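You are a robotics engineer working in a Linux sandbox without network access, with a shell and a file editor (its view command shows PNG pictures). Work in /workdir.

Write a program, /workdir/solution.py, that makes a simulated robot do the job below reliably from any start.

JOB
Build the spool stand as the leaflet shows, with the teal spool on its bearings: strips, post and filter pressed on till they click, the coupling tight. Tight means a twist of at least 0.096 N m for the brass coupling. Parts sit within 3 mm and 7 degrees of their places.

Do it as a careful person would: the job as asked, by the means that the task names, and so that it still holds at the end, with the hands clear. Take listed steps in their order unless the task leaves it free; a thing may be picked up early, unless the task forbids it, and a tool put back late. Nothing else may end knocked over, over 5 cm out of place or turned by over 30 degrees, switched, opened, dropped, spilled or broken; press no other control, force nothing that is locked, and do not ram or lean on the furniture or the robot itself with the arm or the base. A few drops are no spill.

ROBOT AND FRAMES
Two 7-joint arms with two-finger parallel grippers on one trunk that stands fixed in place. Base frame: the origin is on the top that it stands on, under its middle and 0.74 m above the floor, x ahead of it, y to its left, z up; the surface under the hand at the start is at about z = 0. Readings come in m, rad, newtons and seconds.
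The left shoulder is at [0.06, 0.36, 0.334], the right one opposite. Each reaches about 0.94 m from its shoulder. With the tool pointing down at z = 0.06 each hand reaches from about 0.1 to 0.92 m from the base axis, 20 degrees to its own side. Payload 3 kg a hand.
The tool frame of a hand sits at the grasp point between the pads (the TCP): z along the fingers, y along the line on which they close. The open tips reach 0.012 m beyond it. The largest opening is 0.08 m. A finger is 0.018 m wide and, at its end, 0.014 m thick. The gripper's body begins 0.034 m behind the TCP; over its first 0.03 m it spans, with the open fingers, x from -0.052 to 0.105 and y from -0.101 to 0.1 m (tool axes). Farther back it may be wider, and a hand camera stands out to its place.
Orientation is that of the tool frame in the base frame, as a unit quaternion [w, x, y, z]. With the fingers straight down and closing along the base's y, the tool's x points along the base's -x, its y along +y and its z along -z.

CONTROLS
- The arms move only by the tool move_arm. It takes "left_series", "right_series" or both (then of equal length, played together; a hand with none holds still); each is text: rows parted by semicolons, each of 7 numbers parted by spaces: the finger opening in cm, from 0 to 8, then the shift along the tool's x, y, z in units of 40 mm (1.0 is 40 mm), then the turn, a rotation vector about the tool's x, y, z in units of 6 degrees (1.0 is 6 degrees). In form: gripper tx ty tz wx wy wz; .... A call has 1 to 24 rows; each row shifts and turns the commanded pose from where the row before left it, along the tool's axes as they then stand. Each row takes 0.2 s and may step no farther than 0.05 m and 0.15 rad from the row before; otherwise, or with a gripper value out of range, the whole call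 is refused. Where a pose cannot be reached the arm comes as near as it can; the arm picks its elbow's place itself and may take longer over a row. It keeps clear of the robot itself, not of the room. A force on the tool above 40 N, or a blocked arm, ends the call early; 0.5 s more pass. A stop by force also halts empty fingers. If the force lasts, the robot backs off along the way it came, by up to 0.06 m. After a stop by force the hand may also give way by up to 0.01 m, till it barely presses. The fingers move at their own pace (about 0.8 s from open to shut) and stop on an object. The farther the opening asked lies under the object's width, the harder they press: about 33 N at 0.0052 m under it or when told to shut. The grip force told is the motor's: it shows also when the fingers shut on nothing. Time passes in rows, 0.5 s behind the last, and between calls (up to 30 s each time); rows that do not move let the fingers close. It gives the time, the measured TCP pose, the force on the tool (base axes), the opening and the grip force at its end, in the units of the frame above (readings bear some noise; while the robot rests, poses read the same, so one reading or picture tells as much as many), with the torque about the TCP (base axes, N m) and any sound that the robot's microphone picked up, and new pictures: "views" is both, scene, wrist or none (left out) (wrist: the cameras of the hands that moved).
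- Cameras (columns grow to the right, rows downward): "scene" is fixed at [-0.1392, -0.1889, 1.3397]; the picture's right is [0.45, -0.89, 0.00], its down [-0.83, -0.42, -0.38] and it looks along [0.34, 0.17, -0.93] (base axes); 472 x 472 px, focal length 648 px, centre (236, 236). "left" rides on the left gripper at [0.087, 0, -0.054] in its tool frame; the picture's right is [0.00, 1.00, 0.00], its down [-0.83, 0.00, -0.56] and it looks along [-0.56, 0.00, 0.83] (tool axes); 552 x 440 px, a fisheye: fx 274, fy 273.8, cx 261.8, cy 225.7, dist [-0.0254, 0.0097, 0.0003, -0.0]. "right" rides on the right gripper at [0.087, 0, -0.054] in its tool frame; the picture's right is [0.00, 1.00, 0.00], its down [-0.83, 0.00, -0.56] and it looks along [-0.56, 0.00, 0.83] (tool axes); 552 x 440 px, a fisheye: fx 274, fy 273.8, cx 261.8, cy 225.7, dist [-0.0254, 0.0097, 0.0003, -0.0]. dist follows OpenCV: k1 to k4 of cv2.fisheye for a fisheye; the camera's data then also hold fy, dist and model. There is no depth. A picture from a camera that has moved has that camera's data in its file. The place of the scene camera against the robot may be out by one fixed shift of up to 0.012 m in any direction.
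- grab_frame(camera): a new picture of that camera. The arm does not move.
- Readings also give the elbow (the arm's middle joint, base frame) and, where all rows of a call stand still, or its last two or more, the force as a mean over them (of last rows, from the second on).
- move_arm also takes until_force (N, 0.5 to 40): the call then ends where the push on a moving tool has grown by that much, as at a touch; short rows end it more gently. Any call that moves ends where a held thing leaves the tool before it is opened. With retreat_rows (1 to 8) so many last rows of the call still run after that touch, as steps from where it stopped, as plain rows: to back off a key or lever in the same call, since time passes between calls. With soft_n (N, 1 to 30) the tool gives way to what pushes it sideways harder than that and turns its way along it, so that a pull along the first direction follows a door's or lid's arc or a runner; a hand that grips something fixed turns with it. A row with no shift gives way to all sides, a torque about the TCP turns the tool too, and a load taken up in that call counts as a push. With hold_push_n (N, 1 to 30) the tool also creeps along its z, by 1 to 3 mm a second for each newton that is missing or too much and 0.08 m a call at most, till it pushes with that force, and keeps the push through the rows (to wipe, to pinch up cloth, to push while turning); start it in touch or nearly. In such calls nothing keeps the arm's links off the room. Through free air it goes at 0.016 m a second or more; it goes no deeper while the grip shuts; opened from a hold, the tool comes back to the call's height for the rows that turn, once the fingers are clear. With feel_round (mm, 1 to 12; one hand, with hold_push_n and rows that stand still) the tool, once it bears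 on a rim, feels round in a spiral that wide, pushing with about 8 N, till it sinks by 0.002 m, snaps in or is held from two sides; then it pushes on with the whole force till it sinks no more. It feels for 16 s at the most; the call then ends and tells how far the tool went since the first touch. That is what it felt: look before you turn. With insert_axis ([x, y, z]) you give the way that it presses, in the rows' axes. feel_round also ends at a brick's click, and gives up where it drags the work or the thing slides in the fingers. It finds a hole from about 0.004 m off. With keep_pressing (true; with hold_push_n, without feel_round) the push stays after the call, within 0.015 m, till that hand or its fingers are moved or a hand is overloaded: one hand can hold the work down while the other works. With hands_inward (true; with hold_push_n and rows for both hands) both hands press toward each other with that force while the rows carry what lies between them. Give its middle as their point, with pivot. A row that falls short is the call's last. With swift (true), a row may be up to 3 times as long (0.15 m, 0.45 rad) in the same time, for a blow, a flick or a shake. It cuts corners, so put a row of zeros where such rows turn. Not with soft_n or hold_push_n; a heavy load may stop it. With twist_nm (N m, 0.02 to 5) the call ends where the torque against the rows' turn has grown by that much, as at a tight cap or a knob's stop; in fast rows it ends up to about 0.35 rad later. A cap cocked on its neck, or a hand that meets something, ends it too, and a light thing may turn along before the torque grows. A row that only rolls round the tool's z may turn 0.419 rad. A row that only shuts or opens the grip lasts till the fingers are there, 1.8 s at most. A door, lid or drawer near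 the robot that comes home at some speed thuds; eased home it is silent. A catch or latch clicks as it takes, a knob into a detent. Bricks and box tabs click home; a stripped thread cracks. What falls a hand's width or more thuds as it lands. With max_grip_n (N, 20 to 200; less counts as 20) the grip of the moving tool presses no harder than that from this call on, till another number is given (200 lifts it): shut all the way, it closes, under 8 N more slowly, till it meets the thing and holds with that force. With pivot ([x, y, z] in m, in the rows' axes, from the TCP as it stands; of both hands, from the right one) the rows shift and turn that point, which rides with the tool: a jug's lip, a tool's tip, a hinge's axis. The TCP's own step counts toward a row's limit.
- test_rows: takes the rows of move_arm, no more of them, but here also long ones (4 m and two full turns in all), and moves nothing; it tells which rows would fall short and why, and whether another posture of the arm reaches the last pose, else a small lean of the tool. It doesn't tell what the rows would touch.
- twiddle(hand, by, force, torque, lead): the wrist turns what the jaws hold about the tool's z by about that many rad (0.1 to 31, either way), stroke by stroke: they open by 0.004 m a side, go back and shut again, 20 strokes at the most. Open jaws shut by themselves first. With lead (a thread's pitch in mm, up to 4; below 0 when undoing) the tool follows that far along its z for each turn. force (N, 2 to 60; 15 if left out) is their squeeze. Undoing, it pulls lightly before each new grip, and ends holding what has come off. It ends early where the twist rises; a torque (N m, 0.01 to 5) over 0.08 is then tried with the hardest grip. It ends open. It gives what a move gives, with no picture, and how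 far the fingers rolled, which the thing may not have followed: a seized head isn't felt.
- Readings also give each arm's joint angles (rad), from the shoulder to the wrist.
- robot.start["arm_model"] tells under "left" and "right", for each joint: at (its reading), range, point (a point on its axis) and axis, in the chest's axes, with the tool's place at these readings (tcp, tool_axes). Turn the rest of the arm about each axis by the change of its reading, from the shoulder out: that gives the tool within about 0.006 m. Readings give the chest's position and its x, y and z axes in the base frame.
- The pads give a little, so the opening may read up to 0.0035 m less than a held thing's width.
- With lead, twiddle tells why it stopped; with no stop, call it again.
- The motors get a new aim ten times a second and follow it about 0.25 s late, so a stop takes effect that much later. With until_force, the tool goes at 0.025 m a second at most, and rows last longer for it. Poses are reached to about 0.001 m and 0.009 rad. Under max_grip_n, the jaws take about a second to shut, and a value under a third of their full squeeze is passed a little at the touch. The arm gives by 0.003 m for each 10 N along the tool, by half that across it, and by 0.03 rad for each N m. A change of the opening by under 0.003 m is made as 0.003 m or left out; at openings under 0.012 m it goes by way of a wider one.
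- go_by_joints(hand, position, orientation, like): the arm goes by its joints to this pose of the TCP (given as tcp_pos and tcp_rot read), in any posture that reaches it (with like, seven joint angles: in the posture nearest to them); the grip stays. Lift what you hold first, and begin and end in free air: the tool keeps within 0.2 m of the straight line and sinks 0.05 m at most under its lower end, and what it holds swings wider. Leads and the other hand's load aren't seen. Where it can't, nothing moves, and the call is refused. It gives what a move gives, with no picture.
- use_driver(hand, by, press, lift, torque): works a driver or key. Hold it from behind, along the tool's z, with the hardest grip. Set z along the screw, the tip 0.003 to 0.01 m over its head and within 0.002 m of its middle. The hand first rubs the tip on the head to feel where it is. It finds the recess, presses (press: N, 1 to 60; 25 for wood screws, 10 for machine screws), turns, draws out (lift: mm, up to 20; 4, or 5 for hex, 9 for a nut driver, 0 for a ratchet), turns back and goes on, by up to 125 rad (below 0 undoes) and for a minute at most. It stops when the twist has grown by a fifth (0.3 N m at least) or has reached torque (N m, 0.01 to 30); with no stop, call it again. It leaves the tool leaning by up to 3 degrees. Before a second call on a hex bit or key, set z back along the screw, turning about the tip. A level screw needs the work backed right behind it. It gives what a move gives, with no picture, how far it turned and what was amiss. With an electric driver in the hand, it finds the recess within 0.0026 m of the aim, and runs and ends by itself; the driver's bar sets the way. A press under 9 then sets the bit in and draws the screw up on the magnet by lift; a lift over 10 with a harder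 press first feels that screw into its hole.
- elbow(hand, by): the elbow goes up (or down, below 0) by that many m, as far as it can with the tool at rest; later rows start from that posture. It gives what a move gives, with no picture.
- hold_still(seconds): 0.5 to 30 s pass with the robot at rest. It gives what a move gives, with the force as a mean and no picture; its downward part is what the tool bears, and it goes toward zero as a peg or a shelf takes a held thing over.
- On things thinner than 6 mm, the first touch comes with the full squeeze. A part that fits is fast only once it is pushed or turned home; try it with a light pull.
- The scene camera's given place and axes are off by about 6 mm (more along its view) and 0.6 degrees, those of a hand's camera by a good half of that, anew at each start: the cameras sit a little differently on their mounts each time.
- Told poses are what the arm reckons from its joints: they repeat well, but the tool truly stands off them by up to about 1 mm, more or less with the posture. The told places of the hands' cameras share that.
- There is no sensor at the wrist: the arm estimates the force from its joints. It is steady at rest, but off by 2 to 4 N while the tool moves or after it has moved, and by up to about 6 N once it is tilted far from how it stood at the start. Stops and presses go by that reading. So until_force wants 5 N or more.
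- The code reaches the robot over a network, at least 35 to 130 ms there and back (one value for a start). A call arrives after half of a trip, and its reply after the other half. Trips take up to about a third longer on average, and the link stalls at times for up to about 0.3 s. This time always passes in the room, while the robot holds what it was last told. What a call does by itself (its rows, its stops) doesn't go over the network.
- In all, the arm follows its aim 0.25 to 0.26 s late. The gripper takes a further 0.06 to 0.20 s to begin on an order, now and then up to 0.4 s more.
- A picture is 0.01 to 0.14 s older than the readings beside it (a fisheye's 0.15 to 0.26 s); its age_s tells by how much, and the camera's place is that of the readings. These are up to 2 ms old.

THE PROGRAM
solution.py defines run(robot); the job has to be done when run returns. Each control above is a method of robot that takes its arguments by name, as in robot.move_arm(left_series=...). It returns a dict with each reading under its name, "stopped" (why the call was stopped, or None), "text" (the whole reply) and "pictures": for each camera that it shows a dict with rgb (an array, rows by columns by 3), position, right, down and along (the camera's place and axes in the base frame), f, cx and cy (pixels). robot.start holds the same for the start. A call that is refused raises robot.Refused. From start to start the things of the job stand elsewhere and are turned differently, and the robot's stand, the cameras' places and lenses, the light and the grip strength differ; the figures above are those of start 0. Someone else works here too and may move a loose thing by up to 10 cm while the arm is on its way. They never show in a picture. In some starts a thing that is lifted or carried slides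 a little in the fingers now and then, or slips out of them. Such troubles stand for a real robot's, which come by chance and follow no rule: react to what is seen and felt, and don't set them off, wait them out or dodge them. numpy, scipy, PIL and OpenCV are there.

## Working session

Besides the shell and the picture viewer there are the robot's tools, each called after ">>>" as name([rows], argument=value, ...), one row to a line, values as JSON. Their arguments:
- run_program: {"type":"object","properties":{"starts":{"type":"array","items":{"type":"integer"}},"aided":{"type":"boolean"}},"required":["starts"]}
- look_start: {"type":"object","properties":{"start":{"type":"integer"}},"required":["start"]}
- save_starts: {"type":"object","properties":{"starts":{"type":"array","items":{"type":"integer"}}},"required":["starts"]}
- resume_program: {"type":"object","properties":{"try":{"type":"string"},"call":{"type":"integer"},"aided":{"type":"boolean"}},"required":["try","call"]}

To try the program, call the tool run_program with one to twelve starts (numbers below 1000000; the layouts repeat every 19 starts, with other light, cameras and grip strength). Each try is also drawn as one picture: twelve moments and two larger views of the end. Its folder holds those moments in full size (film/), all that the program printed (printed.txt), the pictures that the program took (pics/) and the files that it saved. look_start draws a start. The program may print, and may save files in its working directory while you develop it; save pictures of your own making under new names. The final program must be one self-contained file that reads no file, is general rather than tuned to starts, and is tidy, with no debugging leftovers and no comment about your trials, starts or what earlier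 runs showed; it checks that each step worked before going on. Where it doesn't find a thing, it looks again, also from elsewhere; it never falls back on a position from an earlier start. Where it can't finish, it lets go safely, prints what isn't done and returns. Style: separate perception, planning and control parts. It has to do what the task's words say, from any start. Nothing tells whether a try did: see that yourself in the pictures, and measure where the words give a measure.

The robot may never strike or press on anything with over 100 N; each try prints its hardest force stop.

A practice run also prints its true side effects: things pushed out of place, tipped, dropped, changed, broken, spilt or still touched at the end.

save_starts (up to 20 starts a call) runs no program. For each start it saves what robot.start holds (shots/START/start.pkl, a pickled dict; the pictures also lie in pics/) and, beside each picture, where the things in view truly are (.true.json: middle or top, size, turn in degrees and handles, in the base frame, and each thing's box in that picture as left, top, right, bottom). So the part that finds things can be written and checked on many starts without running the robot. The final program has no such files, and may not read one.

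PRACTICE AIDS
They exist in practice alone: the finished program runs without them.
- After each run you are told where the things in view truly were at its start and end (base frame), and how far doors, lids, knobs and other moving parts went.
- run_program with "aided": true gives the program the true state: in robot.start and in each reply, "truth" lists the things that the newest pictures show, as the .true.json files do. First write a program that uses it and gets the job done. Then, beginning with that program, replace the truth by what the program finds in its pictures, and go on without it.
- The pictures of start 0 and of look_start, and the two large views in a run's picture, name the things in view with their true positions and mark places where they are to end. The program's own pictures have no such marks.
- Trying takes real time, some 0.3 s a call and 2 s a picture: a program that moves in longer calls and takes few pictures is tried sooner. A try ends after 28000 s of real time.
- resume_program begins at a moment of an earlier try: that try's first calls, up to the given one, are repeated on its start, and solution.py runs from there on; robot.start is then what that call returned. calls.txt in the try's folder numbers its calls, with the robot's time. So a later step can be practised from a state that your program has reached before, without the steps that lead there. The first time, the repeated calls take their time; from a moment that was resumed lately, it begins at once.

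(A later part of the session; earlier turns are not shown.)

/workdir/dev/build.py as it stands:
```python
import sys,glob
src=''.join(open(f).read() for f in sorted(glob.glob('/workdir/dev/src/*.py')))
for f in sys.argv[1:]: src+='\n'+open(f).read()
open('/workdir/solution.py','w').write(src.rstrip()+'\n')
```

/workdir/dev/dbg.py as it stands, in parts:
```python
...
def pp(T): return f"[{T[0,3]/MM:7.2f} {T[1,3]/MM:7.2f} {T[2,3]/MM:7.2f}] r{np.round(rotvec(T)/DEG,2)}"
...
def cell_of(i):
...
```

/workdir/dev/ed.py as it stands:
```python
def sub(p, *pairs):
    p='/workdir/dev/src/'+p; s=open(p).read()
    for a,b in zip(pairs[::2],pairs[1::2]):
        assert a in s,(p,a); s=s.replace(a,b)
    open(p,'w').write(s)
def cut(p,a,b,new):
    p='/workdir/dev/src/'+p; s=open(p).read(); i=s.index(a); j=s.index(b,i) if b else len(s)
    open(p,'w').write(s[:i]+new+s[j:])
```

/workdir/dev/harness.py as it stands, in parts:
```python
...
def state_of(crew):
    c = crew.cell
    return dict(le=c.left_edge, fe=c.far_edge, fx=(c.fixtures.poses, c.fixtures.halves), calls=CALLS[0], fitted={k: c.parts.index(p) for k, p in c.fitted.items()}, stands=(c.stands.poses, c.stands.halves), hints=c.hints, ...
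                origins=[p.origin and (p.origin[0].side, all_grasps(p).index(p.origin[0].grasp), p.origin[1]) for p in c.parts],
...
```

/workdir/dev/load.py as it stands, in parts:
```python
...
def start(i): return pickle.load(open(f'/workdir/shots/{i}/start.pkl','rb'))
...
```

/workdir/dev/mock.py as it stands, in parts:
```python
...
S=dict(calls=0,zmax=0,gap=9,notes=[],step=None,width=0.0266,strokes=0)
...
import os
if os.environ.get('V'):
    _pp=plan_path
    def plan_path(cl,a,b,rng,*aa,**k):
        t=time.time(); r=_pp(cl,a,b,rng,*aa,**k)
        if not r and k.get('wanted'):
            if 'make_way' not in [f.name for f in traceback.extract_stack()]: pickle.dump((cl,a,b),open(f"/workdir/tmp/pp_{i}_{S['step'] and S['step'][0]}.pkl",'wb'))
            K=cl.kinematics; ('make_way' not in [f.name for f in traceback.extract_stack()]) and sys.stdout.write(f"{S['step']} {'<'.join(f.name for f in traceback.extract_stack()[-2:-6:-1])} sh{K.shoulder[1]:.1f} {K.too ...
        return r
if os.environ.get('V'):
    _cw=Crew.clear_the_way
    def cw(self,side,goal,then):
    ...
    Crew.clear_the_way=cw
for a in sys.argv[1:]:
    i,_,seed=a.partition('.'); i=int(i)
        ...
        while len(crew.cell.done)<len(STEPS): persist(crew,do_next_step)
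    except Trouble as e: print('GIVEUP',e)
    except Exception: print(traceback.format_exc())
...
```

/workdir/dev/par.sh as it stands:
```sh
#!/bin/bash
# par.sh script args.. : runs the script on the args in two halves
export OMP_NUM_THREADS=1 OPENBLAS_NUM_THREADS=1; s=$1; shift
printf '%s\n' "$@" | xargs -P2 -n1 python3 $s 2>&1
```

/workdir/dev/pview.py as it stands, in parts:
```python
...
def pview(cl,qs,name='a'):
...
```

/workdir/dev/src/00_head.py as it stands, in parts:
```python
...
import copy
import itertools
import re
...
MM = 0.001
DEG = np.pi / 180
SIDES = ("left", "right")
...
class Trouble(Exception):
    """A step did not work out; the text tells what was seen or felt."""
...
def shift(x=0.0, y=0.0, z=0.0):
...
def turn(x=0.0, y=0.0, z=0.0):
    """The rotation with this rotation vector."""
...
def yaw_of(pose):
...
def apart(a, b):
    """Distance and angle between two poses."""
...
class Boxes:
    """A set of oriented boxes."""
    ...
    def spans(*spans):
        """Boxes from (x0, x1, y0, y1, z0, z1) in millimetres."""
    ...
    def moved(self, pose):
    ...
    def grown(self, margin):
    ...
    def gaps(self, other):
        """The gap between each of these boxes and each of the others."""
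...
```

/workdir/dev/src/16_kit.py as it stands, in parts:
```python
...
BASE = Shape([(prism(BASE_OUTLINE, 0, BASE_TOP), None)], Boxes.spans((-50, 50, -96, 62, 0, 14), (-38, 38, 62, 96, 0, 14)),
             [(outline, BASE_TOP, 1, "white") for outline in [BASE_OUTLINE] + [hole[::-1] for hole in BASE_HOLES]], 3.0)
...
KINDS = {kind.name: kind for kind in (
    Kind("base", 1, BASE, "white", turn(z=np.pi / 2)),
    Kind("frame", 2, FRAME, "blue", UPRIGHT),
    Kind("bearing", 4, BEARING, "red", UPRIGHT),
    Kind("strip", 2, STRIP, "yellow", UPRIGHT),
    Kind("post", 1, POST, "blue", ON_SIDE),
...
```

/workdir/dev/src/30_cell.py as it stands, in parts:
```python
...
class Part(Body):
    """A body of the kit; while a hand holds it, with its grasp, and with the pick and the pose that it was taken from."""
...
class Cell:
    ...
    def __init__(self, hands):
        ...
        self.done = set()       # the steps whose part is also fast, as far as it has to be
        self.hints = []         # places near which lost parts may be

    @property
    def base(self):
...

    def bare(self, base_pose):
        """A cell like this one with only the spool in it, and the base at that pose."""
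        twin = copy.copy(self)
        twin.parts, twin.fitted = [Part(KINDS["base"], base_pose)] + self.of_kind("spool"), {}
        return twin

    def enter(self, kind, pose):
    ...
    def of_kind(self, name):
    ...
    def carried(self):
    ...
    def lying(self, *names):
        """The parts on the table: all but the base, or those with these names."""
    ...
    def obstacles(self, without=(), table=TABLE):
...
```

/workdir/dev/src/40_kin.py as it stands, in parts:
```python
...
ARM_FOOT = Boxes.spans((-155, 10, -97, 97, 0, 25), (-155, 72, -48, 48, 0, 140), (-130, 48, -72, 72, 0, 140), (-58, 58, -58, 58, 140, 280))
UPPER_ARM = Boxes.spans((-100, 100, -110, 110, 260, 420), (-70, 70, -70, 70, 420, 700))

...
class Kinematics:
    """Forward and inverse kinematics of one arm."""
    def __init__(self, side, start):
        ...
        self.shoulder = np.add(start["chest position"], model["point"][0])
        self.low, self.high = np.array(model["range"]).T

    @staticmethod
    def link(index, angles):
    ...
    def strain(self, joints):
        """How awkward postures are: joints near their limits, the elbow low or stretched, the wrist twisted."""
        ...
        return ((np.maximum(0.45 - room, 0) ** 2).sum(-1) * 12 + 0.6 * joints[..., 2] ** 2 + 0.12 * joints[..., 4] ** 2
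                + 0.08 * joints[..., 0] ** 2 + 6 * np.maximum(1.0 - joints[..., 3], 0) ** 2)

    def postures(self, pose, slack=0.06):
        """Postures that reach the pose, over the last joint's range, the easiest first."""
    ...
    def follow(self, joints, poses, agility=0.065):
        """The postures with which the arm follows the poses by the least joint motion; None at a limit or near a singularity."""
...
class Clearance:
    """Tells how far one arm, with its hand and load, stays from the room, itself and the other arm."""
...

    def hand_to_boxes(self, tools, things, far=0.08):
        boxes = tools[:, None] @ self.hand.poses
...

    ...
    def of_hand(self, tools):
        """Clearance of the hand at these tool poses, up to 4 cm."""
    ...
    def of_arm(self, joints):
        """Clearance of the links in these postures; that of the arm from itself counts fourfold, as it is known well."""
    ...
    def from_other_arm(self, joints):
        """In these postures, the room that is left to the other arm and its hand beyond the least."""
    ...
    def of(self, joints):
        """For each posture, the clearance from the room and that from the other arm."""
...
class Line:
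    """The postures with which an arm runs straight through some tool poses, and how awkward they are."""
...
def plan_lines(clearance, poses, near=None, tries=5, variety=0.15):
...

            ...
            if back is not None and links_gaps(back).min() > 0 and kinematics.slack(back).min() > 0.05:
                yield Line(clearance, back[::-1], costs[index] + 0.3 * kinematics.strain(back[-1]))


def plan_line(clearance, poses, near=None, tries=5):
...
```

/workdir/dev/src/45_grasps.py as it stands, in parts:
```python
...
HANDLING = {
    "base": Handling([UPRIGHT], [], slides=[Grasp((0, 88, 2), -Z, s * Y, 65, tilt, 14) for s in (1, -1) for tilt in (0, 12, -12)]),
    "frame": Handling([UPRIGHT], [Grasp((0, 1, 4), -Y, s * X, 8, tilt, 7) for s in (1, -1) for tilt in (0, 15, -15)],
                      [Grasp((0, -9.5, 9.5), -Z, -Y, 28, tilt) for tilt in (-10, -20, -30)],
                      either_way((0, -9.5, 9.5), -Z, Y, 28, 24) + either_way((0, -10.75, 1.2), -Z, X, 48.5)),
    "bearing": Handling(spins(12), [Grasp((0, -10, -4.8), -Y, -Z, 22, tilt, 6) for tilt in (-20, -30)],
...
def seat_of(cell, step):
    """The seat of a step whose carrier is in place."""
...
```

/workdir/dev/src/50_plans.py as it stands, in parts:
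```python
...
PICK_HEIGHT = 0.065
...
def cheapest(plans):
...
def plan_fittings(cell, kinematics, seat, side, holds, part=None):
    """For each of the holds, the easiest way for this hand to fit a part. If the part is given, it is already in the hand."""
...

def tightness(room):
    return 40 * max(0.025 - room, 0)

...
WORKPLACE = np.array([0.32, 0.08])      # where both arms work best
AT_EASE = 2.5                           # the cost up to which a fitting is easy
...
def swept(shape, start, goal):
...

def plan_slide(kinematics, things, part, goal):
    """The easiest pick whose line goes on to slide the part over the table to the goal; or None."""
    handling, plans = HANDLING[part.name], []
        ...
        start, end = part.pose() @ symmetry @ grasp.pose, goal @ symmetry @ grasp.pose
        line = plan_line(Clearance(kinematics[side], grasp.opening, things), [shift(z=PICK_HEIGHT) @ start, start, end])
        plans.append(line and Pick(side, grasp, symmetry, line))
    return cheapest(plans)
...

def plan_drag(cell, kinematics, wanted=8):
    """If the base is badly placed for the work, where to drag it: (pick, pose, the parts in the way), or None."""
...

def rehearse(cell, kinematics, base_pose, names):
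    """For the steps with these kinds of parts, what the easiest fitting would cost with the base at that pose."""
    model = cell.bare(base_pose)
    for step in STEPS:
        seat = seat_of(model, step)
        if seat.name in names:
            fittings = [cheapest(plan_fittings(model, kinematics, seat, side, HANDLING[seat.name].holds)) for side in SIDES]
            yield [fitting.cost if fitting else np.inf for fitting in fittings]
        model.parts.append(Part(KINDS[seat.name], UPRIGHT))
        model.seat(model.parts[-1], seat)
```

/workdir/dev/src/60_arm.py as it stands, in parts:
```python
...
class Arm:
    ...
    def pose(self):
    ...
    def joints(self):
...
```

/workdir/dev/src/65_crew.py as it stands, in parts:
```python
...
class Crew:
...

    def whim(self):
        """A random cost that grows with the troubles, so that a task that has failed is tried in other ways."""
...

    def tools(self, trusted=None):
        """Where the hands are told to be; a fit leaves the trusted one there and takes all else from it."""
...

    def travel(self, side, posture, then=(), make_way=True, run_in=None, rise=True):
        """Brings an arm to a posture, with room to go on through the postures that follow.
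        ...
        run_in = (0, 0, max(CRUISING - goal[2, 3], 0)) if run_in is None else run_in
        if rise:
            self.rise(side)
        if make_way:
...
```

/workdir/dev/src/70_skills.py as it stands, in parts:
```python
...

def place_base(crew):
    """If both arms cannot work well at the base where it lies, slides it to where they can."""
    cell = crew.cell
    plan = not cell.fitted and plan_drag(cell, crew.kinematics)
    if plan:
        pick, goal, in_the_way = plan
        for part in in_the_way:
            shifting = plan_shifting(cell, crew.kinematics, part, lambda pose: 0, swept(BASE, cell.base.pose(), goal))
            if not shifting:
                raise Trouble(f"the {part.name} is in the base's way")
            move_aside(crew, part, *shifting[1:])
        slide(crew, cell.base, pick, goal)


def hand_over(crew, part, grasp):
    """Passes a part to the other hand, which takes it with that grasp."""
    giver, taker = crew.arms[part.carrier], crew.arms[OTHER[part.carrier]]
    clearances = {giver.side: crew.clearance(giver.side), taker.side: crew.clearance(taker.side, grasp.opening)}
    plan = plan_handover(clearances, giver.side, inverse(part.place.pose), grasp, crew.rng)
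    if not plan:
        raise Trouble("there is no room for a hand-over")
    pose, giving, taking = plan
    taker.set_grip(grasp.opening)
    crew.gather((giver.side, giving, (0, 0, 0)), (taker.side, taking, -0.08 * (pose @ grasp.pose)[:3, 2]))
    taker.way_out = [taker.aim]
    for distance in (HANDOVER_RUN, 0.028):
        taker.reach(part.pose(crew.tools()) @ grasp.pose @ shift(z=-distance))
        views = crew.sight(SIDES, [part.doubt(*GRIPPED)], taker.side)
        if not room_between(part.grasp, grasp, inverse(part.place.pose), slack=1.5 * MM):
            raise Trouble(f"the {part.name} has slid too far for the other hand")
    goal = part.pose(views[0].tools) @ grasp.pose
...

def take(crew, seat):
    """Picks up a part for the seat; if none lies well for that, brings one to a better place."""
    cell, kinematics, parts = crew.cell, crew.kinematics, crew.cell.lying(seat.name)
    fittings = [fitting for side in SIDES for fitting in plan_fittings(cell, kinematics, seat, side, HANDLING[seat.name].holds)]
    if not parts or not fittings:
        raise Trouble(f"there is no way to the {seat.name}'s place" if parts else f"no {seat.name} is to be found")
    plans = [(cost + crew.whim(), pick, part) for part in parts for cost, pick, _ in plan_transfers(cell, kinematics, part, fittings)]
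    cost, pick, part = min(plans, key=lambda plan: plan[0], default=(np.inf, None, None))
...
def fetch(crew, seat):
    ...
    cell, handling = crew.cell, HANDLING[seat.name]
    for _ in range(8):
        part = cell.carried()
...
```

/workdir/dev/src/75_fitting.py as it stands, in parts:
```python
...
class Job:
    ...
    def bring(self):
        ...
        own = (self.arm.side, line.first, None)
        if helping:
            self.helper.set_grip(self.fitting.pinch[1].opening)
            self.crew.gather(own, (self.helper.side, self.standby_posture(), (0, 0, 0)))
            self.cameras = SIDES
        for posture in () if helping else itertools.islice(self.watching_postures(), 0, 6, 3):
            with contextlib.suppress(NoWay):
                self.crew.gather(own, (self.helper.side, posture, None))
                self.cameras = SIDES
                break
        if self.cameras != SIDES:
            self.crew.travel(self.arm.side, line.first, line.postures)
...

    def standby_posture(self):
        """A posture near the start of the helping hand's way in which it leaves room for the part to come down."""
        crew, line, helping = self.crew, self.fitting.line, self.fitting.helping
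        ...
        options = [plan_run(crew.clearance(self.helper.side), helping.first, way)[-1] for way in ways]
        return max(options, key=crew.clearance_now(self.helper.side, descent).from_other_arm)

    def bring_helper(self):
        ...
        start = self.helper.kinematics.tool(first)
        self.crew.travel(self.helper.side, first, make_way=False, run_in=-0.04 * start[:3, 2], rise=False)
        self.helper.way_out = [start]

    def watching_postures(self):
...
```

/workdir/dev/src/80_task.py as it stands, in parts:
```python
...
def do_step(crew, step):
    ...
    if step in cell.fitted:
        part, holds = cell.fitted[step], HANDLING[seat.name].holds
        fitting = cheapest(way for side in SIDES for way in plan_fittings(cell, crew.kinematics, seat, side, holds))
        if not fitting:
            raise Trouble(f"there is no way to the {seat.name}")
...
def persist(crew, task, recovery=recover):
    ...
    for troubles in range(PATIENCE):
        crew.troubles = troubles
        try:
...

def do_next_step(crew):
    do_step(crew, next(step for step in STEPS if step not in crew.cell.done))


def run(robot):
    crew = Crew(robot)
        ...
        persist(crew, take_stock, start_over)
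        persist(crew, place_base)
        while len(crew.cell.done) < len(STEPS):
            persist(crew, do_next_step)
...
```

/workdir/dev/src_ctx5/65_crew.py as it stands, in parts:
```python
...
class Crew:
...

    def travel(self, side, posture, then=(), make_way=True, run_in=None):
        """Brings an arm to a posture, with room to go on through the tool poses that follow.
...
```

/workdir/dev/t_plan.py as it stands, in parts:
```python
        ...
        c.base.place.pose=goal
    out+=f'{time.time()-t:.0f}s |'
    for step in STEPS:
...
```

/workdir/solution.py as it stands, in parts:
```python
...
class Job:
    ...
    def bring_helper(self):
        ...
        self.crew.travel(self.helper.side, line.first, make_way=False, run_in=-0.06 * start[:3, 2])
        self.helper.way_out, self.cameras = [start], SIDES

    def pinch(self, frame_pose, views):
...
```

```bash
cd /workdir; python3 - <<'EOF'
s=open('/workdir/dev/mock.py').read()
s=s.replace("    except Trouble as e: print('GIVEUP',e)","    except Trouble as e: print('GIVEUP',e); pickle.dump((crew.cell,{s:(a.joints,a.opening) for s,a in crew.arms.items()},S['step']),open(f'/workdir/tmp/gu_{a}.pkl','wb'))")
s=s.replace("for a in sys.argv[1:]:","""if os.environ.get('V'):
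    _g=Crew.gather
    def gat(self,*goals):
        try: _g(self,*goals)
        except NoWay:
            (s1,q1,_),(s2,q2,_)=goals; c=self.clearance_now(s1,q2)
            sys.stdout.write(f"GATHER {S['step']} {s1} {(c.of(q1)/MM).round()} {(self.clearance_now(s2,q1).of(q2)/MM).round()}\\n"); pickle.dump((c,q1,q1),open(f"/workdir/tmp/ga_{i}.pkl",'wb')); raise
    Crew.gather=gat
for a in sys.argv[1:]:""")
open('/workdir/dev/mock.py','w').write(s)
EOF
(V=1 dev/par.sh dev/mock.py 0 9 11 17 | uniq | cut -c1-220)
cat > /tmp/t.py <<'EOF'
exec(open('/workdir/dev/load.py').read())
for i in (0,17):
    c,arms,step=pickle.load(open(f'/workdir/tmp/gu_{i}.pkl','rb')); K={s:Kinematics(s,start(i)) for s in SIDES}
    print(i,step,pp(c.base.pose()),np.array(list(rehearse(c,K,c.base.pose(),KINDS))).T.round(1))
    seat=seat_of(c,step)
    for p in c.lying():
        t=copy.copy(c); t.parts=[q for q in c.parts if q is not p]
        f=[round(w.cost,1) for s in SIDES for w in plan_fittings(t,K,seat,s,HANDLING[seat.name].holds)]
        if f: print(p.name,pp(p.pose()),f)
EOF
python3 /tmp/t.py
```

```text
0 done 3 calls 242 zmax 0.59 gap 51@('bearing', 1, 1) 13s nowatch fr nowatch be ('bearing', 1, -1) Trouble: there is no way to the bearing's place. ('bearing', 1, -1) GIVEUP there have been too many troubles
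GATHER ('strip', 1) right [[ 26. -15.]] [[ 20. -15.]]
11 done 6 calls 586 zmax 0.59 gap 39@('strip', 1) 32s ('strip', 1) Trouble: the arms find no free ways to each other. ('strip', 1) GIVEUP there have been too many troubles
GATHER ('strip', 1) right [[ 26. -16.]] [[ 20. -16.]]
9 done 6 calls 613 zmax 0.55 gap 55@('bearing', -1, -1) 53s nowatch be ('strip', 1) Trouble: the arms find no free ways to each other. ('strip', 1) GIVEUP there have been too many troubles
('frame', 1) travel<gather<gat<bring sh0.4 [0.53 0.22 0.55]->[0.43 0.51 0.19] [[40.0, 64.0], [40.0, 35.0]] dq[-2.5  1.2  1.7  0.8 -0.7 -0.4 -0.5] 2s
17 done 6 calls 510 zmax 0.58 gap 49@('frame', 1) 36s nowatch be ('strip', 1) Trouble: there is no way to the strip's place. ('strip', 1) GIVEUP there have been too many troubles
0 ('bearing', 1, -1) [ 260.00   20.00   -0.30] r[  -0.     -0.   -162.37] [[0.2 0.1 1.  1.8 0.3 0.3 4.8 3.5 0.1 inf 0.1 0.2]
 [0.1 0.1 4.3 inf 0.2 0.2 1.6 1.5 0.1 1.4 0.1 0.3]]
filter [ 123.39  166.03   10.97] r[  41.05 -101.46 -101.46] [np.float64(1.8)]
17 ('strip', 1) [ 331.89  350.06    0.02] r[ -0.01   0.02 101.8 ] [[0.3 0.2 1.7 0.4 1.  2.3 inf inf inf inf inf 0.1]
 [1.3 0.2 inf inf 0.3 0.4 inf 0.9 1.  inf inf 0.2]]
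```

```bash
cd /workdir; cat > /tmp/e1.py <<'EOF'
exec(open('/workdir/dev/ed.py').read())
sub('65_crew.py','make_way=True, run_in=None, rise=True):','make_way=True, run_in=None):','''        if rise:
''','''        if np.linalg.norm((goal - arm.pose)[:2, 3]) > 0.13:
''')
sub('75_fitting.py',', rise=False)',')')
cut('75_fitting.py','        if helping:','        if self.cameras != SIDES','''        if helping:
            self.helper.set_grip(self.fitting.pinch[1].opening)
        for posture in self.standby_postures() if helping else itertools.islice(self.watching_postures(), 0, 6, 3):
            with contextlib.suppress(NoWay):
                self.crew.gather(own, (self.helper.side, posture, (0, 0, 0) if helping else None))
                self.cameras = SIDES
                break
''')
sub('75_fitting.py','''    def standby_posture(self):
        """A posture near the start of the helping hand's way in which it leaves room for the part to come down."""''','''    def standby_postures(self):
        """If there is one, a posture near the start of the helping hand's way that leaves room for the part to come down."""''',
'''        return max(options, key=crew.clearance_now(self.helper.side, descent).from_other_arm)
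''','''        rooms = crew.clearance_now(self.helper.side, descent).from_other_arm(np.array(options))
        return [options[np.argmax(rooms)]] if rooms.max() > 0 else []
''','        self.helper.way_out = [start]\n','        self.helper.way_out, self.cameras = [start], SIDES\n')
EOF
python3 /tmp/e1.py
cat > /tmp/t.py <<'EOF'
exec(open('/workdir/dev/load.py').read())
exec(open('/workdir/dev/pview.py').read().split("if __name__")[0])
i=17; c=cell_of(i); K={s:Kinematics(s,start(i)) for s in SIDES}; print(c.left_edge,c.far_edge)
for p in c.parts: print(p.name,(p.pose()[:2,3]/MM).round(),end=' ')
b=c.base
for s in SIDES:
  for g in HANDLING['base'].slides:
    cl=Clearance(K[s],g.opening,c.obstacles([b])); T=b.pose()@g.pose
    l=plan_line(cl,[shift(z=PICK_HEIGHT)@T,T]); P=K[s].postures(T)
    print(s,g.tilt,T[:3,3].round(2),l and round(l.cost,1),(cl.of_hand(T[None])/MM).round(),len(P) and (cl.of_arm(P).max()/MM).round())
EOF
python3 /tmp/t.py
```

```text
0.9232461496355403 0.7393289093322077
base [332. 350.] spool [383. 105.] frame [359. 505.] frame [209. 511.] strip [418. 516.] strip [476. 522.] post [535. 647.] bearing [350. 209.] bearing [307. 210.] bearing [223. 213.] bearing [265. 211.] filter [168. 692.] coupling [179. 307.] left 0 [0.25 0.33 0.01] None [-3.] 23.0
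left 12 [0.25 0.33 0.02] 2.3 [2.] 52.0
left -12 [0.24 0.33 0.02] None [-17.] -5.0
left 0 [0.25 0.33 0.01] None [2.] 52.0
left 12 [0.24 0.33 0.02] None [2.] 7.0
left -12 [0.25 0.33 0.02] 2.1 [2.] 81.0
right 0 [0.25 0.33 0.01] None [-3.] -14.0
right 12 [0.25 0.33 0.02] None [2.] -3.0
right -12 [0.24 0.33 0.02] None [-17.] -35.0
right 0 [0.25 0.33 0.01] None [2.] -16.0
right 12 [0.24 0.33 0.02] None [2.] -35.0
right -12 [0.25 0.33 0.02] None [2.] -1.0
```

```bash
cd /workdir; cat > /tmp/t.py <<'EOF'
exec(open('/workdir/dev/load.py').read())
i=17; c=cell_of(i); K={s:Kinematics(s,start(i)) for s in SIDES}
def rep(tag):
    t=time.time(); p=plan_drag(c,K); T=p[1] if p else c.base.pose()
    print(tag,pp(T),p and [x.name for x in p[2]],f'{time.time()-t:.0f}s'); print(np.array(list(rehearse(c,K,T,KINDS))).T.round(1))
rep('now')
U=UPPER_ARM; UPPER_ARM=Boxes(); rep('no upper'); UPPER_ARM=U
Kinematics.follow.__defaults__=(0,); rep('no agil')
EOF
python3 /tmp/t.py; cat dev/t_plan.py | head -30
```

```text
now [ 331.89  350.06    0.02] r[ -0.01   0.02 101.8 ] None 11s
[[0.3 0.2 1.7 0.4 1.  2.3 inf inf inf inf inf 0.1]
 [1.3 0.2 inf inf 0.3 0.4 inf 0.9 1.  inf inf 0.2]]
no upper [ 331.89  350.06    0.02] r[ -0.01   0.02 101.8 ] None 2s
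[[0.3 0.2 1.7 0.4 1.  2.3 2.8 0.2 inf inf inf 0.1]
 [0.2 0.1 inf inf 0.3 0.3 1.  0.2 0.5 1.2 0.4 0.1]]
no agil [ 331.89  350.06    0.02] r[ -0.01   0.02 101.8 ] None 12s
[[0.3 0.2 1.7 0.4 1.  2.3 inf inf 2.4 inf inf 0.1]
 [0.4 0.2 inf inf 0.3 0.4 inf 0.9 1.  inf inf 0.2]]
exec(open('/workdir/dev/load.py').read())
f=lambda v:'  - ' if v==np.inf else f'{v:4.1f}'
for i in map(int,sys.argv[1:]):
    c=cell_of(i); st=start(i); K={s:Kinematics(s,st) for s in SIDES}
    t=time.time(); out=f'{i:2d} '
    plan=plan_drag(c,K)
    if plan:
        pick,goal,way=plan; d,a=apart(c.base.pose(),goal)
        out+=f'drag {pick.side[0]}{pick.cost:.1f} {d/MM:.0f}mm {a/DEG:.0f}deg {[p.name for p in way]} '
        keep=swept(BASE,c.base.pose(),goal)
        for p in way:
            m=plan_shifting(c,K,p,lambda pose:0,keep)
            if m: p.place.pose=m[2]
            else: out+='NOSHIFT '
        c.base.place.pose=goal
    out+=f'{time.time()-t:.0f}s |'
    for step in STEPS:
        seat=seat_of(c,step)
        F=[x for s in SIDES for x in plan_fittings(c,K,seat,s,HANDLING[seat.name].holds)]
        P=sorted([(*x,p) for p in c.lying(seat.name) for x in plan_transfers(c,K,p,F)[:1]],key=lambda x:x[0])
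        part=P[0][3] if P else c.lying(seat.name)[0]
        out+=' '+step[0][:2]+(f'{P[0][0]:.1f}' if P else '-' if F else 'NOFIT')
        if F and (not P or P[0][0]>6):
            M=[(plan_shifting(c,K,p,lambda pose:min([x[0] for x in plan_transfers(c,K,p,F,pose)]+[np.inf])),p) for p in c.lying(seat.name)]
            M=sorted([m for m in M if m[0]],key=lambda m:m[0][0])
            out+=f'(sh{M[0][0][0]:.1f})' if M else '(NOSHIFT)'
            if M: part=M[0][1]
        c.seat(part,seat)
    print(out,f'{time.time()-t:.0f}s',flush=True)
```

```bash
cd /workdir; cat > /tmp/e1.py <<'EOF'
exec(open('/workdir/dev/ed.py').read())
sub('40_kin.py','UPPER_ARM = Boxes.spans((-100, 100, -110, 110, 260, 420), (-70, 70, -70, 70, 420, 700))','UPPER_ARM = Boxes.spans((-70, 70, -120, 120, 260, 400), (-70, 50, -60, 60, 400, 700))',
'''    def hand_to_boxes(self''','''    def among(self, things):
        """The same among other things."""
        twin = copy.copy(self)
        twin.things = things
        return twin

    def hand_to_boxes(self''')
sub('30_cell.py','''    def bare(self, base_pose):
        """A cell like this one with only the spool in it, and the base at that pose."""
        twin = copy.copy(self)
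        twin.parts, twin.fitted = [Part(KINDS["base"], base_pose)] + self.of_kind("spool"), {}
        return twin
''','''    def with_parts(self, parts):
        """A cell like this one with only those parts in it."""
        twin = copy.copy(self)
        twin.parts, twin.fitted = parts, {step: part for step, part in self.fitted.items() if part in parts}
        return twin

    def movables(self):
        """The parts that may be moved out of the way."""
        return [part for part in self.lying() if part.name != "spool" and part.pose()[2, 3] < 12 * MM]
''','''        self.hints = []         # places near which lost parts may be
''','''        self.hints = []         # places near which lost parts may be
        self.workplace = None   # the pose of the base that was last found good for the work
''')
sub('50_plans.py','model = cell.bare(base_pose)','model = cell.with_parts([Part(KINDS["base"], base_pose)] + cell.lying("spool"))',
'''def rehearse(cell, kinematics, base_pose, names):
    """For the steps with these kinds of parts, what''','''def rehearse(cell, kinematics, base_pose):
    """For the steps that are still to do, what''',
'''        if seat.name in names:
            fittings = [cheapest(plan_fittings(model, kinematics, seat, side, HANDLING[seat.name].holds)) for side in SIDES]
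            yield [fitting.cost if fitting else np.inf for fitting in fittings]
''','''        if step not in cell.done:
            yield min((fitting.cost for fitting in all_fittings(model, kinematics, seat)), default=50)
''','''def tightness(room):''','''def all_fittings(cell, kinematics, seat):
    return [fitting for side in SIDES for fitting in plan_fittings(cell, kinematics, seat, side, HANDLING[seat.name].holds)]


def tightness(room):''','''def plan_slide(kinematics, things, part, goal):
    """The easiest pick whose line goes on to slide the part over the table to the goal; or None."""''','''def plan_slide(kinematics, things, part, goal, riders=()):
    """The easiest pick whose line goes on to slide the part, with those that ride on it, over the table to the goal; or None."""''',
'''        line = plan_line(Clearance(kinematics[side], grasp.opening, things), [shift(z=PICK_HEIGHT) @ start, start, end])
''','''        clearance = Clearance(kinematics[side], grasp.opening, things)
        free = all(clearance.among(rider.boxes()).of_hand(start[None]) > 0 for rider in riders)
        line = free and plan_line(clearance, [shift(z=PICK_HEIGHT) @ start, start, end])
''')
cut('50_plans.py','def plan_drag(','def rehearse(','''def plan_clearing(cell, kinematics, seat):
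    """If loose parts keep the hands from the seat, a way to shift one of them: (part, pick, pose), or None."""
    loose = cell.movables()
    fitting = cheapest(all_fittings(cell.with_parts([part for part in cell.parts if part not in loose]), kinematics, seat))
    for part in loose if fitting else ():
        def cost_at(pose):
            boxes, lines = part.shape.boxes.moved(pose).grown(5 * MM), filter(None, (fitting.line, fitting.helping))
            return np.inf if any(line.clearance.among(boxes).of(line.postures).min() < 0 for line in lines) else 0

        shifting = cost_at(part.pose()) and plan_shifting(cell, kinematics, part, cost_at)
        if shifting:
            return part, *shifting[1:]
    return None


def plan_drag(cell, kinematics, wanted=8):
    """If the base is badly placed for the work, where to drag it: (pick, pose, the parts in the way), or None."""
    def unease(pose):
        return sum(max(cost - AT_EASE, 0) + 0.2 * cost for cost in rehearse(cell, kinematics, pose))

    @functools.cache
    def in_the_way(index):
        """The loose parts that the base meets on its way to that goal; None if it meets anything else."""
        if BASE.boxes.moved(goals[index]).gaps(fixed).min() < 0.015:
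            return None
        way = swept(BASE, start, goals[index])
        return [part for part in loose if way.gaps(part.boxes()).min() < 5 * MM] if way.gaps(fixed).min() > 3 * MM else None

    base, start, loose, riders = cell.base, cell.base.pose(), cell.movables(), list(cell.fitted.values())
    fixed = cell.obstacles([base, *loose, *riders], Boxes())
    grid = itertools.product(np.arange(0.26, 0.47, 0.02), np.arange(-0.04, max(start[1, 3] + 0.05, 0.2), 0.02), np.arange(-90, 91, 15))
    goals = [shift(x, y) @ turn(z=yaw * DEG + yaw_of(start)) for x, y, yaw in grid]
    efforts = np.array([np.dot(apart(start, goal), (3, 0.3)) for goal in goals])
    order = np.argsort(efforts + [8 * np.linalg.norm(goal[:2, 3] - WORKPLACE) for goal in goals])
    best, plan, tried = unease(start), None, []
    for allowed in (0, 1, 2, 3):
        for index in order:
            if best < AT_EASE + 1.5 * allowed or len(tried) >= wanted * (allowed + 1):
                break
            goal, parts = goals[index], in_the_way(index)
            if parts is None or len(parts) != allowed or any(np.dot(apart(goal, other), (1, 0.07)) < 0.03 for other in tried):
                continue
            pick = plan_slide(kinematics, cell.obstacles([base, *parts, *riders]), base, goal, riders)
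            if pick:
                tried.append(goal)
                cost = unease(goal) + efforts[index] + 0.2 * pick.cost + 1.5 * allowed
                if cost < best:
                    best, plan = cost, (pick, goal, parts)
    return plan


''')
cut('70_skills.py','def place_base(','def hand_over(','')
sub('70_skills.py','''def take(crew, seat):''','''def place_base(crew):
    """If both arms cannot work well at the base where it lies, slides it to where they can."""
    cell = crew.cell
    plan = plan_drag(cell, crew.kinematics)
    if plan and cell.carried():
        put_back(crew, cell.carried())
        plan = plan_drag(cell, crew.kinematics)
    if plan:
        pick, goal, in_the_way = plan
        for part in in_the_way:
            shifting = plan_shifting(cell, crew.kinematics, part, lambda pose: 0, swept(BASE, cell.base.pose(), goal))
            if not shifting:
                raise Trouble(f"the {part.name} is in the base's way")
            move_aside(crew, part, *shifting[1:])
        slide(crew, cell.base, pick, goal)
        if apart(cell.base.pose(), goal)[0] > 12 * MM:
            raise Trouble("the base has not come to its place")
    cell.workplace = cell.base.pose()


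def make_room(crew, seat):
    """No hand gets to the seat: moves aside what lies in the way, or else has the base placed anew."""
    clearing = plan_clearing(crew.cell, crew.kinematics, seat)
    if not clearing:
        crew.cell.workplace = None
        raise Trouble(f"there is no way to the {seat.name}'s place")
    move_aside(crew, *clearing)


def take(crew, seat):''','''    fittings = [fitting for side in SIDES for fitting in plan_fittings(cell, kinematics, seat, side, HANDLING[seat.name].holds)]
    if not parts or not fittings:
        raise Trouble(f"there is no way to the {seat.name}'s place" if parts else f"no {seat.name} is to be found")
''','''    if not parts:
        raise Trouble(f"no {seat.name} is to be found")
    fittings = all_fittings(cell, kinematics, seat)
    if not fittings:
        return make_room(crew, seat)
''','for _ in range(8):','for _ in range(10):')
sub('80_task.py','''        part, holds = cell.fitted[step], HANDLING[seat.name].holds
        fitting = cheapest(way for side in SIDES for way in plan_fittings(cell, crew.kinematics, seat, side, holds))
''','''        part, fitting = cell.fitted[step], cheapest(all_fittings(cell, crew.kinematics, seat))
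''','''def do_next_step(crew):
''','''def do_next_step(crew):
    cell = crew.cell
    if cell.workplace is None or np.dot(apart(cell.workplace, cell.base.pose()), (1, 0.1)) > 0.025:
        place_base(crew)
''','        persist(crew, place_base)\n','','step not in crew.cell.done))\n\n\ndef run','step not in cell.done))\n\n\ndef run')
sub('00_head.py','import itertools','import functools\nimport itertools')
EOF
python3 /tmp/e1.py; sed -i '/persist(crew,place_base)/d' dev/mock.py; sed -i "s/hints=c.hints,/hints=c.hints, workplace=c.workplace,/" dev/harness.py; grep -n "hints" dev/dbg.py; sed -i "s/^\(\s*\)c.hints *=/\1c.workplace = d.get('workplace'); c.hints =/" dev/dbg.py; grep -n "workplace" dev/dbg.py | cut -c1-200
(V=1 dev/par.sh dev/mock.py 0 9 11 17 12 12.1 3.1 5.1| uniq | cut -c1-320)
```

```text
38:        c.fitted = {k: c.parts[i] for k, i in d['fitted'].items()}; c.stands = Boxes(*d['stands']); c.hints = d['hints']
0 done 12 calls 910 zmax 0.59 gap 41@('strip', -1) 41s nowatch fr nowatch be nowatch po nowatch fi
9 done 12 calls 978 zmax 0.58 gap 31@('coupling',) 75s nowatch be nowatch st nowatch po nowatch co
11 done 12 calls 916 zmax 0.51 gap 41@('bearing', -1, 1) 42s nowatch st nowatch po nowatch fi nowatch sp
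12 done 12 calls 942 zmax 0.55 gap 36@('strip', 1) 41s nowatch be
17 done 12 calls 1019 zmax 0.60 gap 31@('coupling',) 55s nowatch fr nowatch be nowatch st nowatch po nowatch sp
('strip', 1) travel<bring_helper<fit_strip<do_step sh0.4 [0.55 0.26 0.38]->[0.29 0.05 0.07] [[40.0, 70.0], [4.0, 6.0]] dq[ 0.8  0.4  0.1  0.6 -1.7 -0.3  1.2] 1s
('strip', 1) travel<bring_helper<fit_strip<do_step sh0.4 [0.43 0.32 0.3 ]->[0.29 0.05 0.07] [[37.0, 70.0], [4.0, 6.0]] dq[ 0.7  0.6  0.2  0.2 -1.6 -0.4  0.5] 1s
('strip', 1) travel<bring_helper<fit_strip<do_step sh0.4 [0.48 0.27 0.42]->[0.29 0.05 0.07] [[31.0, 70.0], [4.0, 6.0]] dq[ 0.6  0.6  0.2  0.4 -1.6 -0.4  1.2] 1s
('strip', 1) travel<bring_helper<fit_strip<do_step sh0.4 [0.43 0.32 0.3 ]->[0.29 0.05 0.07] [[37.0, 70.0], [4.0, 6.0]] dq[ 0.7  0.6  0.2  0.2 -1.6 -0.4  0.5] 1s
('strip', 1) travel<bring_helper<fit_strip<do_step sh0.4 [0.49 0.3  0.24]->[0.29 0.05 0.07] [[40.0, 70.0], [4.0, 6.0]] dq[ 0.9  0.3  0.3  0.4 -2.1 -0.3 -0.8] 1s
3.1 done 6 calls 606 zmax 0.55 gap 55@('bearing', 1, 1) 44s nowatch be nowatch st ('strip', 1) Trouble: the left arm finds no free way. ('strip', 1) GIVEUP there have been too many troubles
('coupling',) travel<gather<gat<bring sh0.4 [ 0.46 -0.01  0.29]->[0.21 0.07 0.07] [[3.0, 70.0], [3.0, 70.0]] dq[ 0.9 -0.4 -0.1  1.4 -2.5 -1.1  2.2] 1s
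('coupling',) travel<gather<gat<bring sh0.4 [0.53 0.22 0.55]->[0.21 0.07 0.07] [[40.0, 70.0], [3.0, 64.0]] dq[ 0.9  0.3  0.1  1.2 -1.8 -0.8  1.3] 1s
GATHER ('coupling',) right [[40. 64.]] [[ 3. 64.]]
('coupling',) travel<bring_helper<fit_coupling<do_step sh0.4 [0.53 0.22 0.55]->[0.21 0.07 0.07] [[40.0, 70.0], [3.0, 64.0]] dq[ 0.9  0.3  0.1  1.2 -1.8 -0.8  1.3] 1s
12.1 done 12 calls 930 zmax 0.57 gap 42@('coupling',) 61s nowatch fr nowatch be nowatch co ('coupling',) Trouble: the left arm finds no free way. nowatch fi
5.1 done 12 calls 939 zmax 0.58 gap 38@('strip', -1) 40s nowatch be nowatch st nowatch fi
```

```bash
cd /workdir; cat > /tmp/e1.py <<'EOF'
exec(open('/workdir/dev/ed.py').read())
sub('40_kin.py','''        self.low, self.high = np.array(model["range"]).T
''','''        self.low, self.high = np.array(model["range"]).T
        self.whim, self.taste = 0.0, np.zeros(7)        # a random share of the strain, which makes plans come out differently
''','''1.0 - joints[..., 3], 0) ** 2)''','''1.0 - joints[..., 3], 0) ** 2 + self.whim * np.sin(joints @ self.taste) ** 2)''',
'''                yield Line(clearance, back[::-1], costs[index] + 0.3 * kinematics.strain(back[-1]))
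''','''                cramped = 100 * max(0.02 - clearance.of(back[-1]).min(), 0)
                yield Line(clearance, back[::-1], costs[index] + 0.3 * kinematics.strain(back[-1]) + cramped)
''')
cut('65_crew.py','    def whim(self):','    def tools(','''    def note_troubles(self, troubles):
        """The more often a task has failed, the more readily it is tried in other ways."""
        self.troubles = troubles
        for kinematics in self.kinematics.values():
            kinematics.whim, kinematics.taste = 0.7 * troubles, self.rng.normal(size=7)

''')
sub('68_survey.py',' + crew.whim()','')
sub('70_skills.py','plans = [(cost + crew.whim(), pick','plans = [(cost, pick',' + crew.whim()','')
sub('80_task.py','crew.troubles = troubles','crew.note_troubles(troubles)')
EOF
python3 /tmp/e1.py; sed -i "s/c.hints = d\['hints'\]/c.hints = d['hints']; c.workplace = d.get('workplace')/" dev/dbg.py
(V=1 dev/par.sh dev/mock.py 3.1 12.1 0.1 1.1 2.1 4.1| uniq | cut -c1-320)
```

```text
3.1 done 12 calls 1003 zmax 0.51 gap 46@('coupling',) 51s nowatch be nowatch fi
12.1 done 12 calls 916 zmax 0.60 gap 45@('bearing', -1, -1) 57s nowatch fr nowatch be nowatch fi
1.1 done 12 calls 892 zmax 0.60 gap 43@('bearing', -1, 1) 48s nowatch fr nowatch be nowatch fi
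0.1 done 12 calls 932 zmax 0.56 gap 36@('strip', -1) 54s nowatch fr nowatch be nowatch po nowatch fi
2.1 done 12 calls 920 zmax 0.60 gap 52@('frame', -1) 52s nowatch fr nowatch be nowatch fi
('strip', 1) travel<bring_helper<fit_strip<do_step sh-0.4 [ 0.53 -0.33  0.35]->[ 0.3  -0.11  0.1 ] [[40.0, 70.0], [33.0, 21.0]] dq[-0.6  0.4  1.1  0.5 -2.1 -1.   3.3] 2s
('strip', 1) travel<bring_helper<fit_strip<do_step sh-0.4 [ 0.45 -0.31  0.25]->[ 0.3  -0.11  0.08] [[40.0, 70.0], [20.0, 11.0]] dq[-1.   0.6  1.2  0.3 -1.7 -0.9  2.3] 2s
('strip', 1) travel<bring_helper<fit_strip<do_step sh-0.4 [ 0.45 -0.31  0.25]->[ 0.3  -0.11  0.1 ] [[40.0, 70.0], [33.0, 21.0]] dq[-1.   0.5  1.2  0.3 -1.7 -1.   2.3] 2s
4.1 done 12 calls 1003 zmax 0.57 gap 52@('spool',) 75s nowatch st ('strip', 1) Trouble: the right arm finds no free way. nowatch po
```

```bash
cd /workdir; python3 dev/build.py dev/harness.py; cat dev/brief.sh dev/last.sh
```

```text
#!/bin/bash
# brief.sh start.. : the main events of the newest run of each start
for s in "$@"; do d=$(ls -d /workdir/runs/*_start$s | tail -1); echo "== $d"
grep -E 'TROUBLE|LOSE|REFUSED|END|Error|thud|crack|>> (lay|slide|put_back)|NOTE' $d/log.txt | sed 's/  */ /g' | cut -c1-230; done
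#!/bin/bash
# last.sh start [from call] [to call] [width] : log of the newest run of that start
d=$(ls -d /workdir/runs/*_start$1 | tail -1); echo $d
awk -v n=${2:-0} -v m=${3:-99999} '/^\[[0-9]+\]/{c=substr($1,2)+0} c>=n && c<=m' $d/log.txt | grep -v '^ *[~^]*$' | sed "s#stopped in row \([0-9]*\) ([a-z]* hand): the force on the tool changed by as much as was asked; the commanded pose now lies on the row.s line, as far along as the tool got#STOP\1#g; s/  */ /g; s/\[ /[/g; s/ \]/]/g" | cut -c1-${4:-200}
```

>>> run_program(starts=[15,12], aided=true)

```text
start 15: the program ran to its end; ended at 2213 s after 1904 calls; force stops 0; side effects: rs bearing is still touched; picture: runs/057_start15/film.png
truly, at the start (base frame, m): white stand base middle [0.246, 0.004, 0.007], turned 96.0 degrees; blue side frame middle [0.435, -0.091, 0.012], turned -44.0 degrees; blue side frame middle [0.308, 0.157, 0.012], turned -87.0 degrees; ball bearing middle [0.189, -0.129, 0.015], turned -73.0 degrees; ball bearing middle [0.229, -0.117, 0.015], turned -73.0 degrees; ball bearing middle [0.27, -0.105, 0.015], turned -73.0 degrees; ball bearing middle [0.31, -0.093, 0.015], turned -73.0 degrees; teal filament spool middle [0.333, -0.261, 0.084], turned -10.0 degrees; yellow cover strip middle [0.381, 0.131, 0.005], turned -88.0 degrees; yellow cover strip middle [0.467, 0.1, 0.005], turned -76.0 degrees; blue guide post middle [0.238, 0.302, 0.01], turned -96.0 degrees; brass coupling middle [0.461, 0.241, 0.009], turned 46.0 degrees; pink dust filter middle [0.23, 0.144, 0.011], turned 8.0 degrees; leaflet middle [0.62, -0.055, 0.133], turned -91.0 degrees; blue radio module middle [0.425, -0.395, 0.007], turned -90.0 degrees; green motor driver middle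 [0.415, -0.45, 0.011], turned -90.0 degrees
truly, at the end (base frame, m): white stand base middle [0.287, -0.079, 0.007], turned 132.0 degrees; blue side frame middle [0.289, -0.043, 0.027], turned -138.0 degrees; blue side frame middle [0.322, -0.08, 0.027], turned 42.0 degrees; ball bearing middle [0.24, -0.054, 0.186], turned -142.0 degrees; ball bearing middle [0.315, -0.005, 0.037], turned 38.0 degrees; ball bearing middle [0.249, -0.066, 0.037], turned -138.0 degrees; ball bearing middle [0.254, -0.072, 0.037], turned 37.0 degrees; teal filament spool middle [0.333, -0.261, 0.084], turned -10.0 degrees; yellow cover strip middle [0.381, 0.131, 0.005], turned -88.0 degrees; yellow cover strip middle [0.467, 0.1, 0.005], turned -76.0 degrees; blue guide post middle [0.238, 0.302, 0.01], turned -96.0 degrees; pink dust filter middle [0.23, 0.144, 0.011], turned 8.0 degrees; grey bearing holder middle [0.274, -0.166, 0.008], turned -75.0 degrees; leaflet middle [0.622, -0.054, 0.133], turned -92.0 degrees; grey spool chock middle [0.333, -0.261, 0.011], turned -100.0 degrees; purple motor driver middle [0.315, -0.395, 0.011], turned -90.0 degrees
Trouble: the bearing does not sit right.
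Trouble: the left arm ended 79 mm short: None.
Trouble: the bearing does not sit right.
Trouble: the bearing does not go onto its pin.
Trouble: the bearing does not go onto its pin.
Trouble: the bearing does not go onto its pin.
Trouble: the bearing does not go onto its pin.
Trouble: the bearing does not go onto its pin.
Trouble: the bearing does not go onto its pin.
Giving up: there have been too many troubles. Not done: bearing, bearing, bearing, strip, strip, post, coupling, filter, spool
done 3 calls 1900

start 12: the program ran to its end; ended at 994 s after 899 calls; force stops 0; side effects: none; picture: runs/057_start12/film.png
truly, at the start (base frame, m): white stand base middle [0.309, -0.011, 0.007], turned -92.0 degrees; blue side frame middle [0.077, 0.128, 0.012], turned -173.0 degrees; blue side frame middle [0.322, 0.292, 0.012], turned 99.0 degrees; ball bearing middle [0.226, -0.153, 0.015], turned -90.0 degrees; ball bearing middle [0.268, -0.153, 0.015], turned -90.0 degrees; ball bearing middle [0.31, -0.153, 0.015], turned -90.0 degrees; ball bearing middle [0.352, -0.152, 0.015], turned -90.0 degrees; teal filament spool middle [0.402, -0.247, 0.084], turned 6.0 degrees; yellow cover strip middle [0.413, 0.16, 0.005], turned -102.0 degrees; yellow cover strip middle [0.471, 0.153, 0.005], turned -88.0 degrees; blue guide post middle [0.404, 0.306, 0.01], turned 16.0 degrees; brass coupling middle [0.36, 0.388, 0.009], turned -175.0 degrees; pink dust filter middle [0.207, 0.116, 0.011], turned -59.0 degrees; leaflet middle [0.623, -0.049, 0.133], turned -93.0 degrees; grey spool chock middle [0.402, -0.247, 0.011], turned -84.0 degrees; blue radio module middle [0.425, -0.395, 0.007], turned -90.0 degrees
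truly, at the end (base frame, m): white stand base middle [0.31, -0.004, 0.007], turned -78.0 degrees; blue side frame middle [0.28, 0.014, 0.027], turned -168.0 degrees; blue side frame middle [0.29, -0.034, 0.027], turned 12.0 degrees; ball bearing middle [0.246, -0.047, 0.037], turned 13.0 degrees; ball bearing middle [0.268, -0.153, 0.015], turned -90.0 degrees; ball bearing middle [0.225, 0.054, 0.004], turned 37.0 degrees; ball bearing middle [0.334, -0.027, 0.037], turned -170.0 degrees; teal filament spool middle [0.402, -0.247, 0.084], turned 6.0 degrees; yellow cover strip middle [0.413, 0.16, 0.005], turned -102.0 degrees; yellow cover strip middle [0.471, 0.153, 0.005], turned -88.0 degrees; blue guide post middle [0.404, 0.306, 0.01], turned 16.0 degrees; brass coupling middle [0.36, 0.388, 0.009], turned -175.0 degrees; pink dust filter middle [0.207, 0.116, 0.011], turned -59.0 degrees; grey bearing holder middle [0.289, -0.153, 0.008], turned -90.0 degrees; grey spool chock middle [0.402, -0.247, 0.011], turned -84.0 degrees; leaflet middle [0.623, -0.049, 0.133], turned -93.0 degrees
Trouble: the right arm ended 45 mm short: None.
Trouble: the bearing does not go onto its pin.
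Trouble: the bearing is not where it should be.
Trouble: the base is not where it should be.
Trouble: the bearing does not sit right.
Trouble: the bearing does not sit right.
Trouble: the bearing does not sit right.
Trouble: the bearing does not sit right.
Trouble: the bearing does not sit right.
Trouble: the bearing does not sit right.
Giving up: there have been too many troubles. Not done: bearing, bearing, strip, strip, post, coupling, filter, spool
done 4 calls 899
```

```bash
cd /workdir; dev/brief.sh 12 15; grep -n ">> bring" runs/057_start12/log.txt
```

```text
== /workdir/runs/057_start12
[92] TROUBLE the right arm ended 45 mm short: None @ reach:1762<set_on:2330<fit_loosely:2367<do_step:2528
[157] >> lay frame 
[375] TROUBLE the bearing does not go onto its pin @ fit_bearing:2391<do_step:2528
[449] TROUBLE the bearing is not where it should be @ sight:1955<pick_up:2080
[517] TROUBLE the base is not where it should be @ sight:1955<sight:2282<fit_bearing:2384<do_step:2528
[668] TROUBLE the bearing does not sit right @ verify:2362<fit_bearing:2389<do_step:2528
[716] TROUBLE the bearing does not sit right @ verify:2362<fit_bearing:2389<do_step:2528
[758] TROUBLE the bearing does not sit right @ verify:2362<fit_bearing:2389<do_step:2528
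[803] TROUBLE the bearing does not sit right @ verify:2362<fit_bearing:2389<do_step:2528
[850] TROUBLE the bearing does not sit right @ verify:2362<fit_bearing:2389<do_step:2528
[898] TROUBLE the bearing does not sit right @ verify:2362<fit_bearing:2389<do_step:2528
[899] END 4 619s
== /workdir/runs/057_start15
[315] TROUBLE the bearing does not sit right @ verify:2362<fit_bearing:2389<do_step:2528
[317] REFUSED go_by_joints go_by_joints was refused: it found no way there; nothing moved {'hand': 'left', 'position': array([ 0.265, -0.097, 0.207]), 'orientation': array([-0.022, 0.958, -0.272, -0.092]), 'like': array([-0.261, 1
[318] TROUBLE the left arm ended 79 mm short: None @ reach:1762<swing:1802<make_way:1892<clear_the_way:1903<travel:1919<go_and_look:1943<look_at:2023
[373] TROUBLE the bearing does not sit right @ verify:2362<fit_bearing:2389<do_step:2528
[381] LOSE bearing [0.226 0.01 0.037]
[720] TROUBLE the bearing does not go onto its pin @ fit_bearing:2391<do_step:2528
[734] LOSE bearing [ 0.209 -0.005 0.015]
[790] LOSE bearing [ 0.219 -0.004 0.038]
[958] TROUBLE the bearing does not go onto its pin @ fit_bearing:2391<do_step:2528
[1091] REFUSED go_by_joints go_by_joints was refused: it found no way there; nothing moved {'hand': 'right', 'position': array([ 0.498, -0.53 , 0.573]), 'orientation': array([-0.018, 0.46 , 0.888, 0.009]), 'like': array([-0.279, -
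[1193] TROUBLE the bearing does not go onto its pin @ fit_bearing:2391<do_step:2528
[1417] TROUBLE the bearing does not go onto its pin @ fit_bearing:2391<do_step:2528
[1460] REFUSED go_by_joints go_by_joints was refused: it found no way there; nothing moved {'hand': 'right', 'position': array([ 0.529, -0.467, 0.245]), 'orientation': array([-0.173, 0.329, 0.926, 0.062]), 'like': array([-0.012, 0
[1655] TROUBLE the bearing does not go onto its pin @ fit_bearing:2391<do_step:2528
[1759] REFUSED go_by_joints go_by_joints was refused: it found no way there; nothing moved {'hand': 'right', 'position': array([ 0.579, -0.47 , 0.444]), 'orientation': array([-0.061, 0.066, 0.994, 0.068]), 'like': array([ 0.086, -
[1898] TROUBLE the bearing does not go onto its pin @ fit_bearing:2391<do_step:2528
[1900] END 3 1541s
81:[82] >> bring ('frame', 1) right tilt0 c0.1
115:[113] >> bring ('frame', 1) right tilt0 c0.3
229:[214] >> bring ('frame', -1) left tilt0 c0.1
319:[290] >> bring ('bearing', 1, 1) right tilt-20 c0.6
478:[397] >> bring ('bearing', 1, 1) right tilt-20 c0.6
600:[495] >> bring ('bearing', 1, -1) left tilt-30 c0.8
657:[530] >> bring ('bearing', 1, -1) left tilt-30 c0.8
763:[597] >> bring ('bearing', -1, 1) right tilt-30 c0.5
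951:[685] >> bring ('bearing', -1, 1) right tilt-20 c1.4
1009:[726] >> bring ('bearing', -1, 1) right tilt-20 c0.6
1069:[769] >> bring ('bearing', -1, 1) right tilt-20 c1.6
1132:[815] >> bring ('bearing', -1, 1) right tilt-20 c1.5
1197:[863] >> bring ('bearing', -1, 1) left tilt-20 c2.0
```

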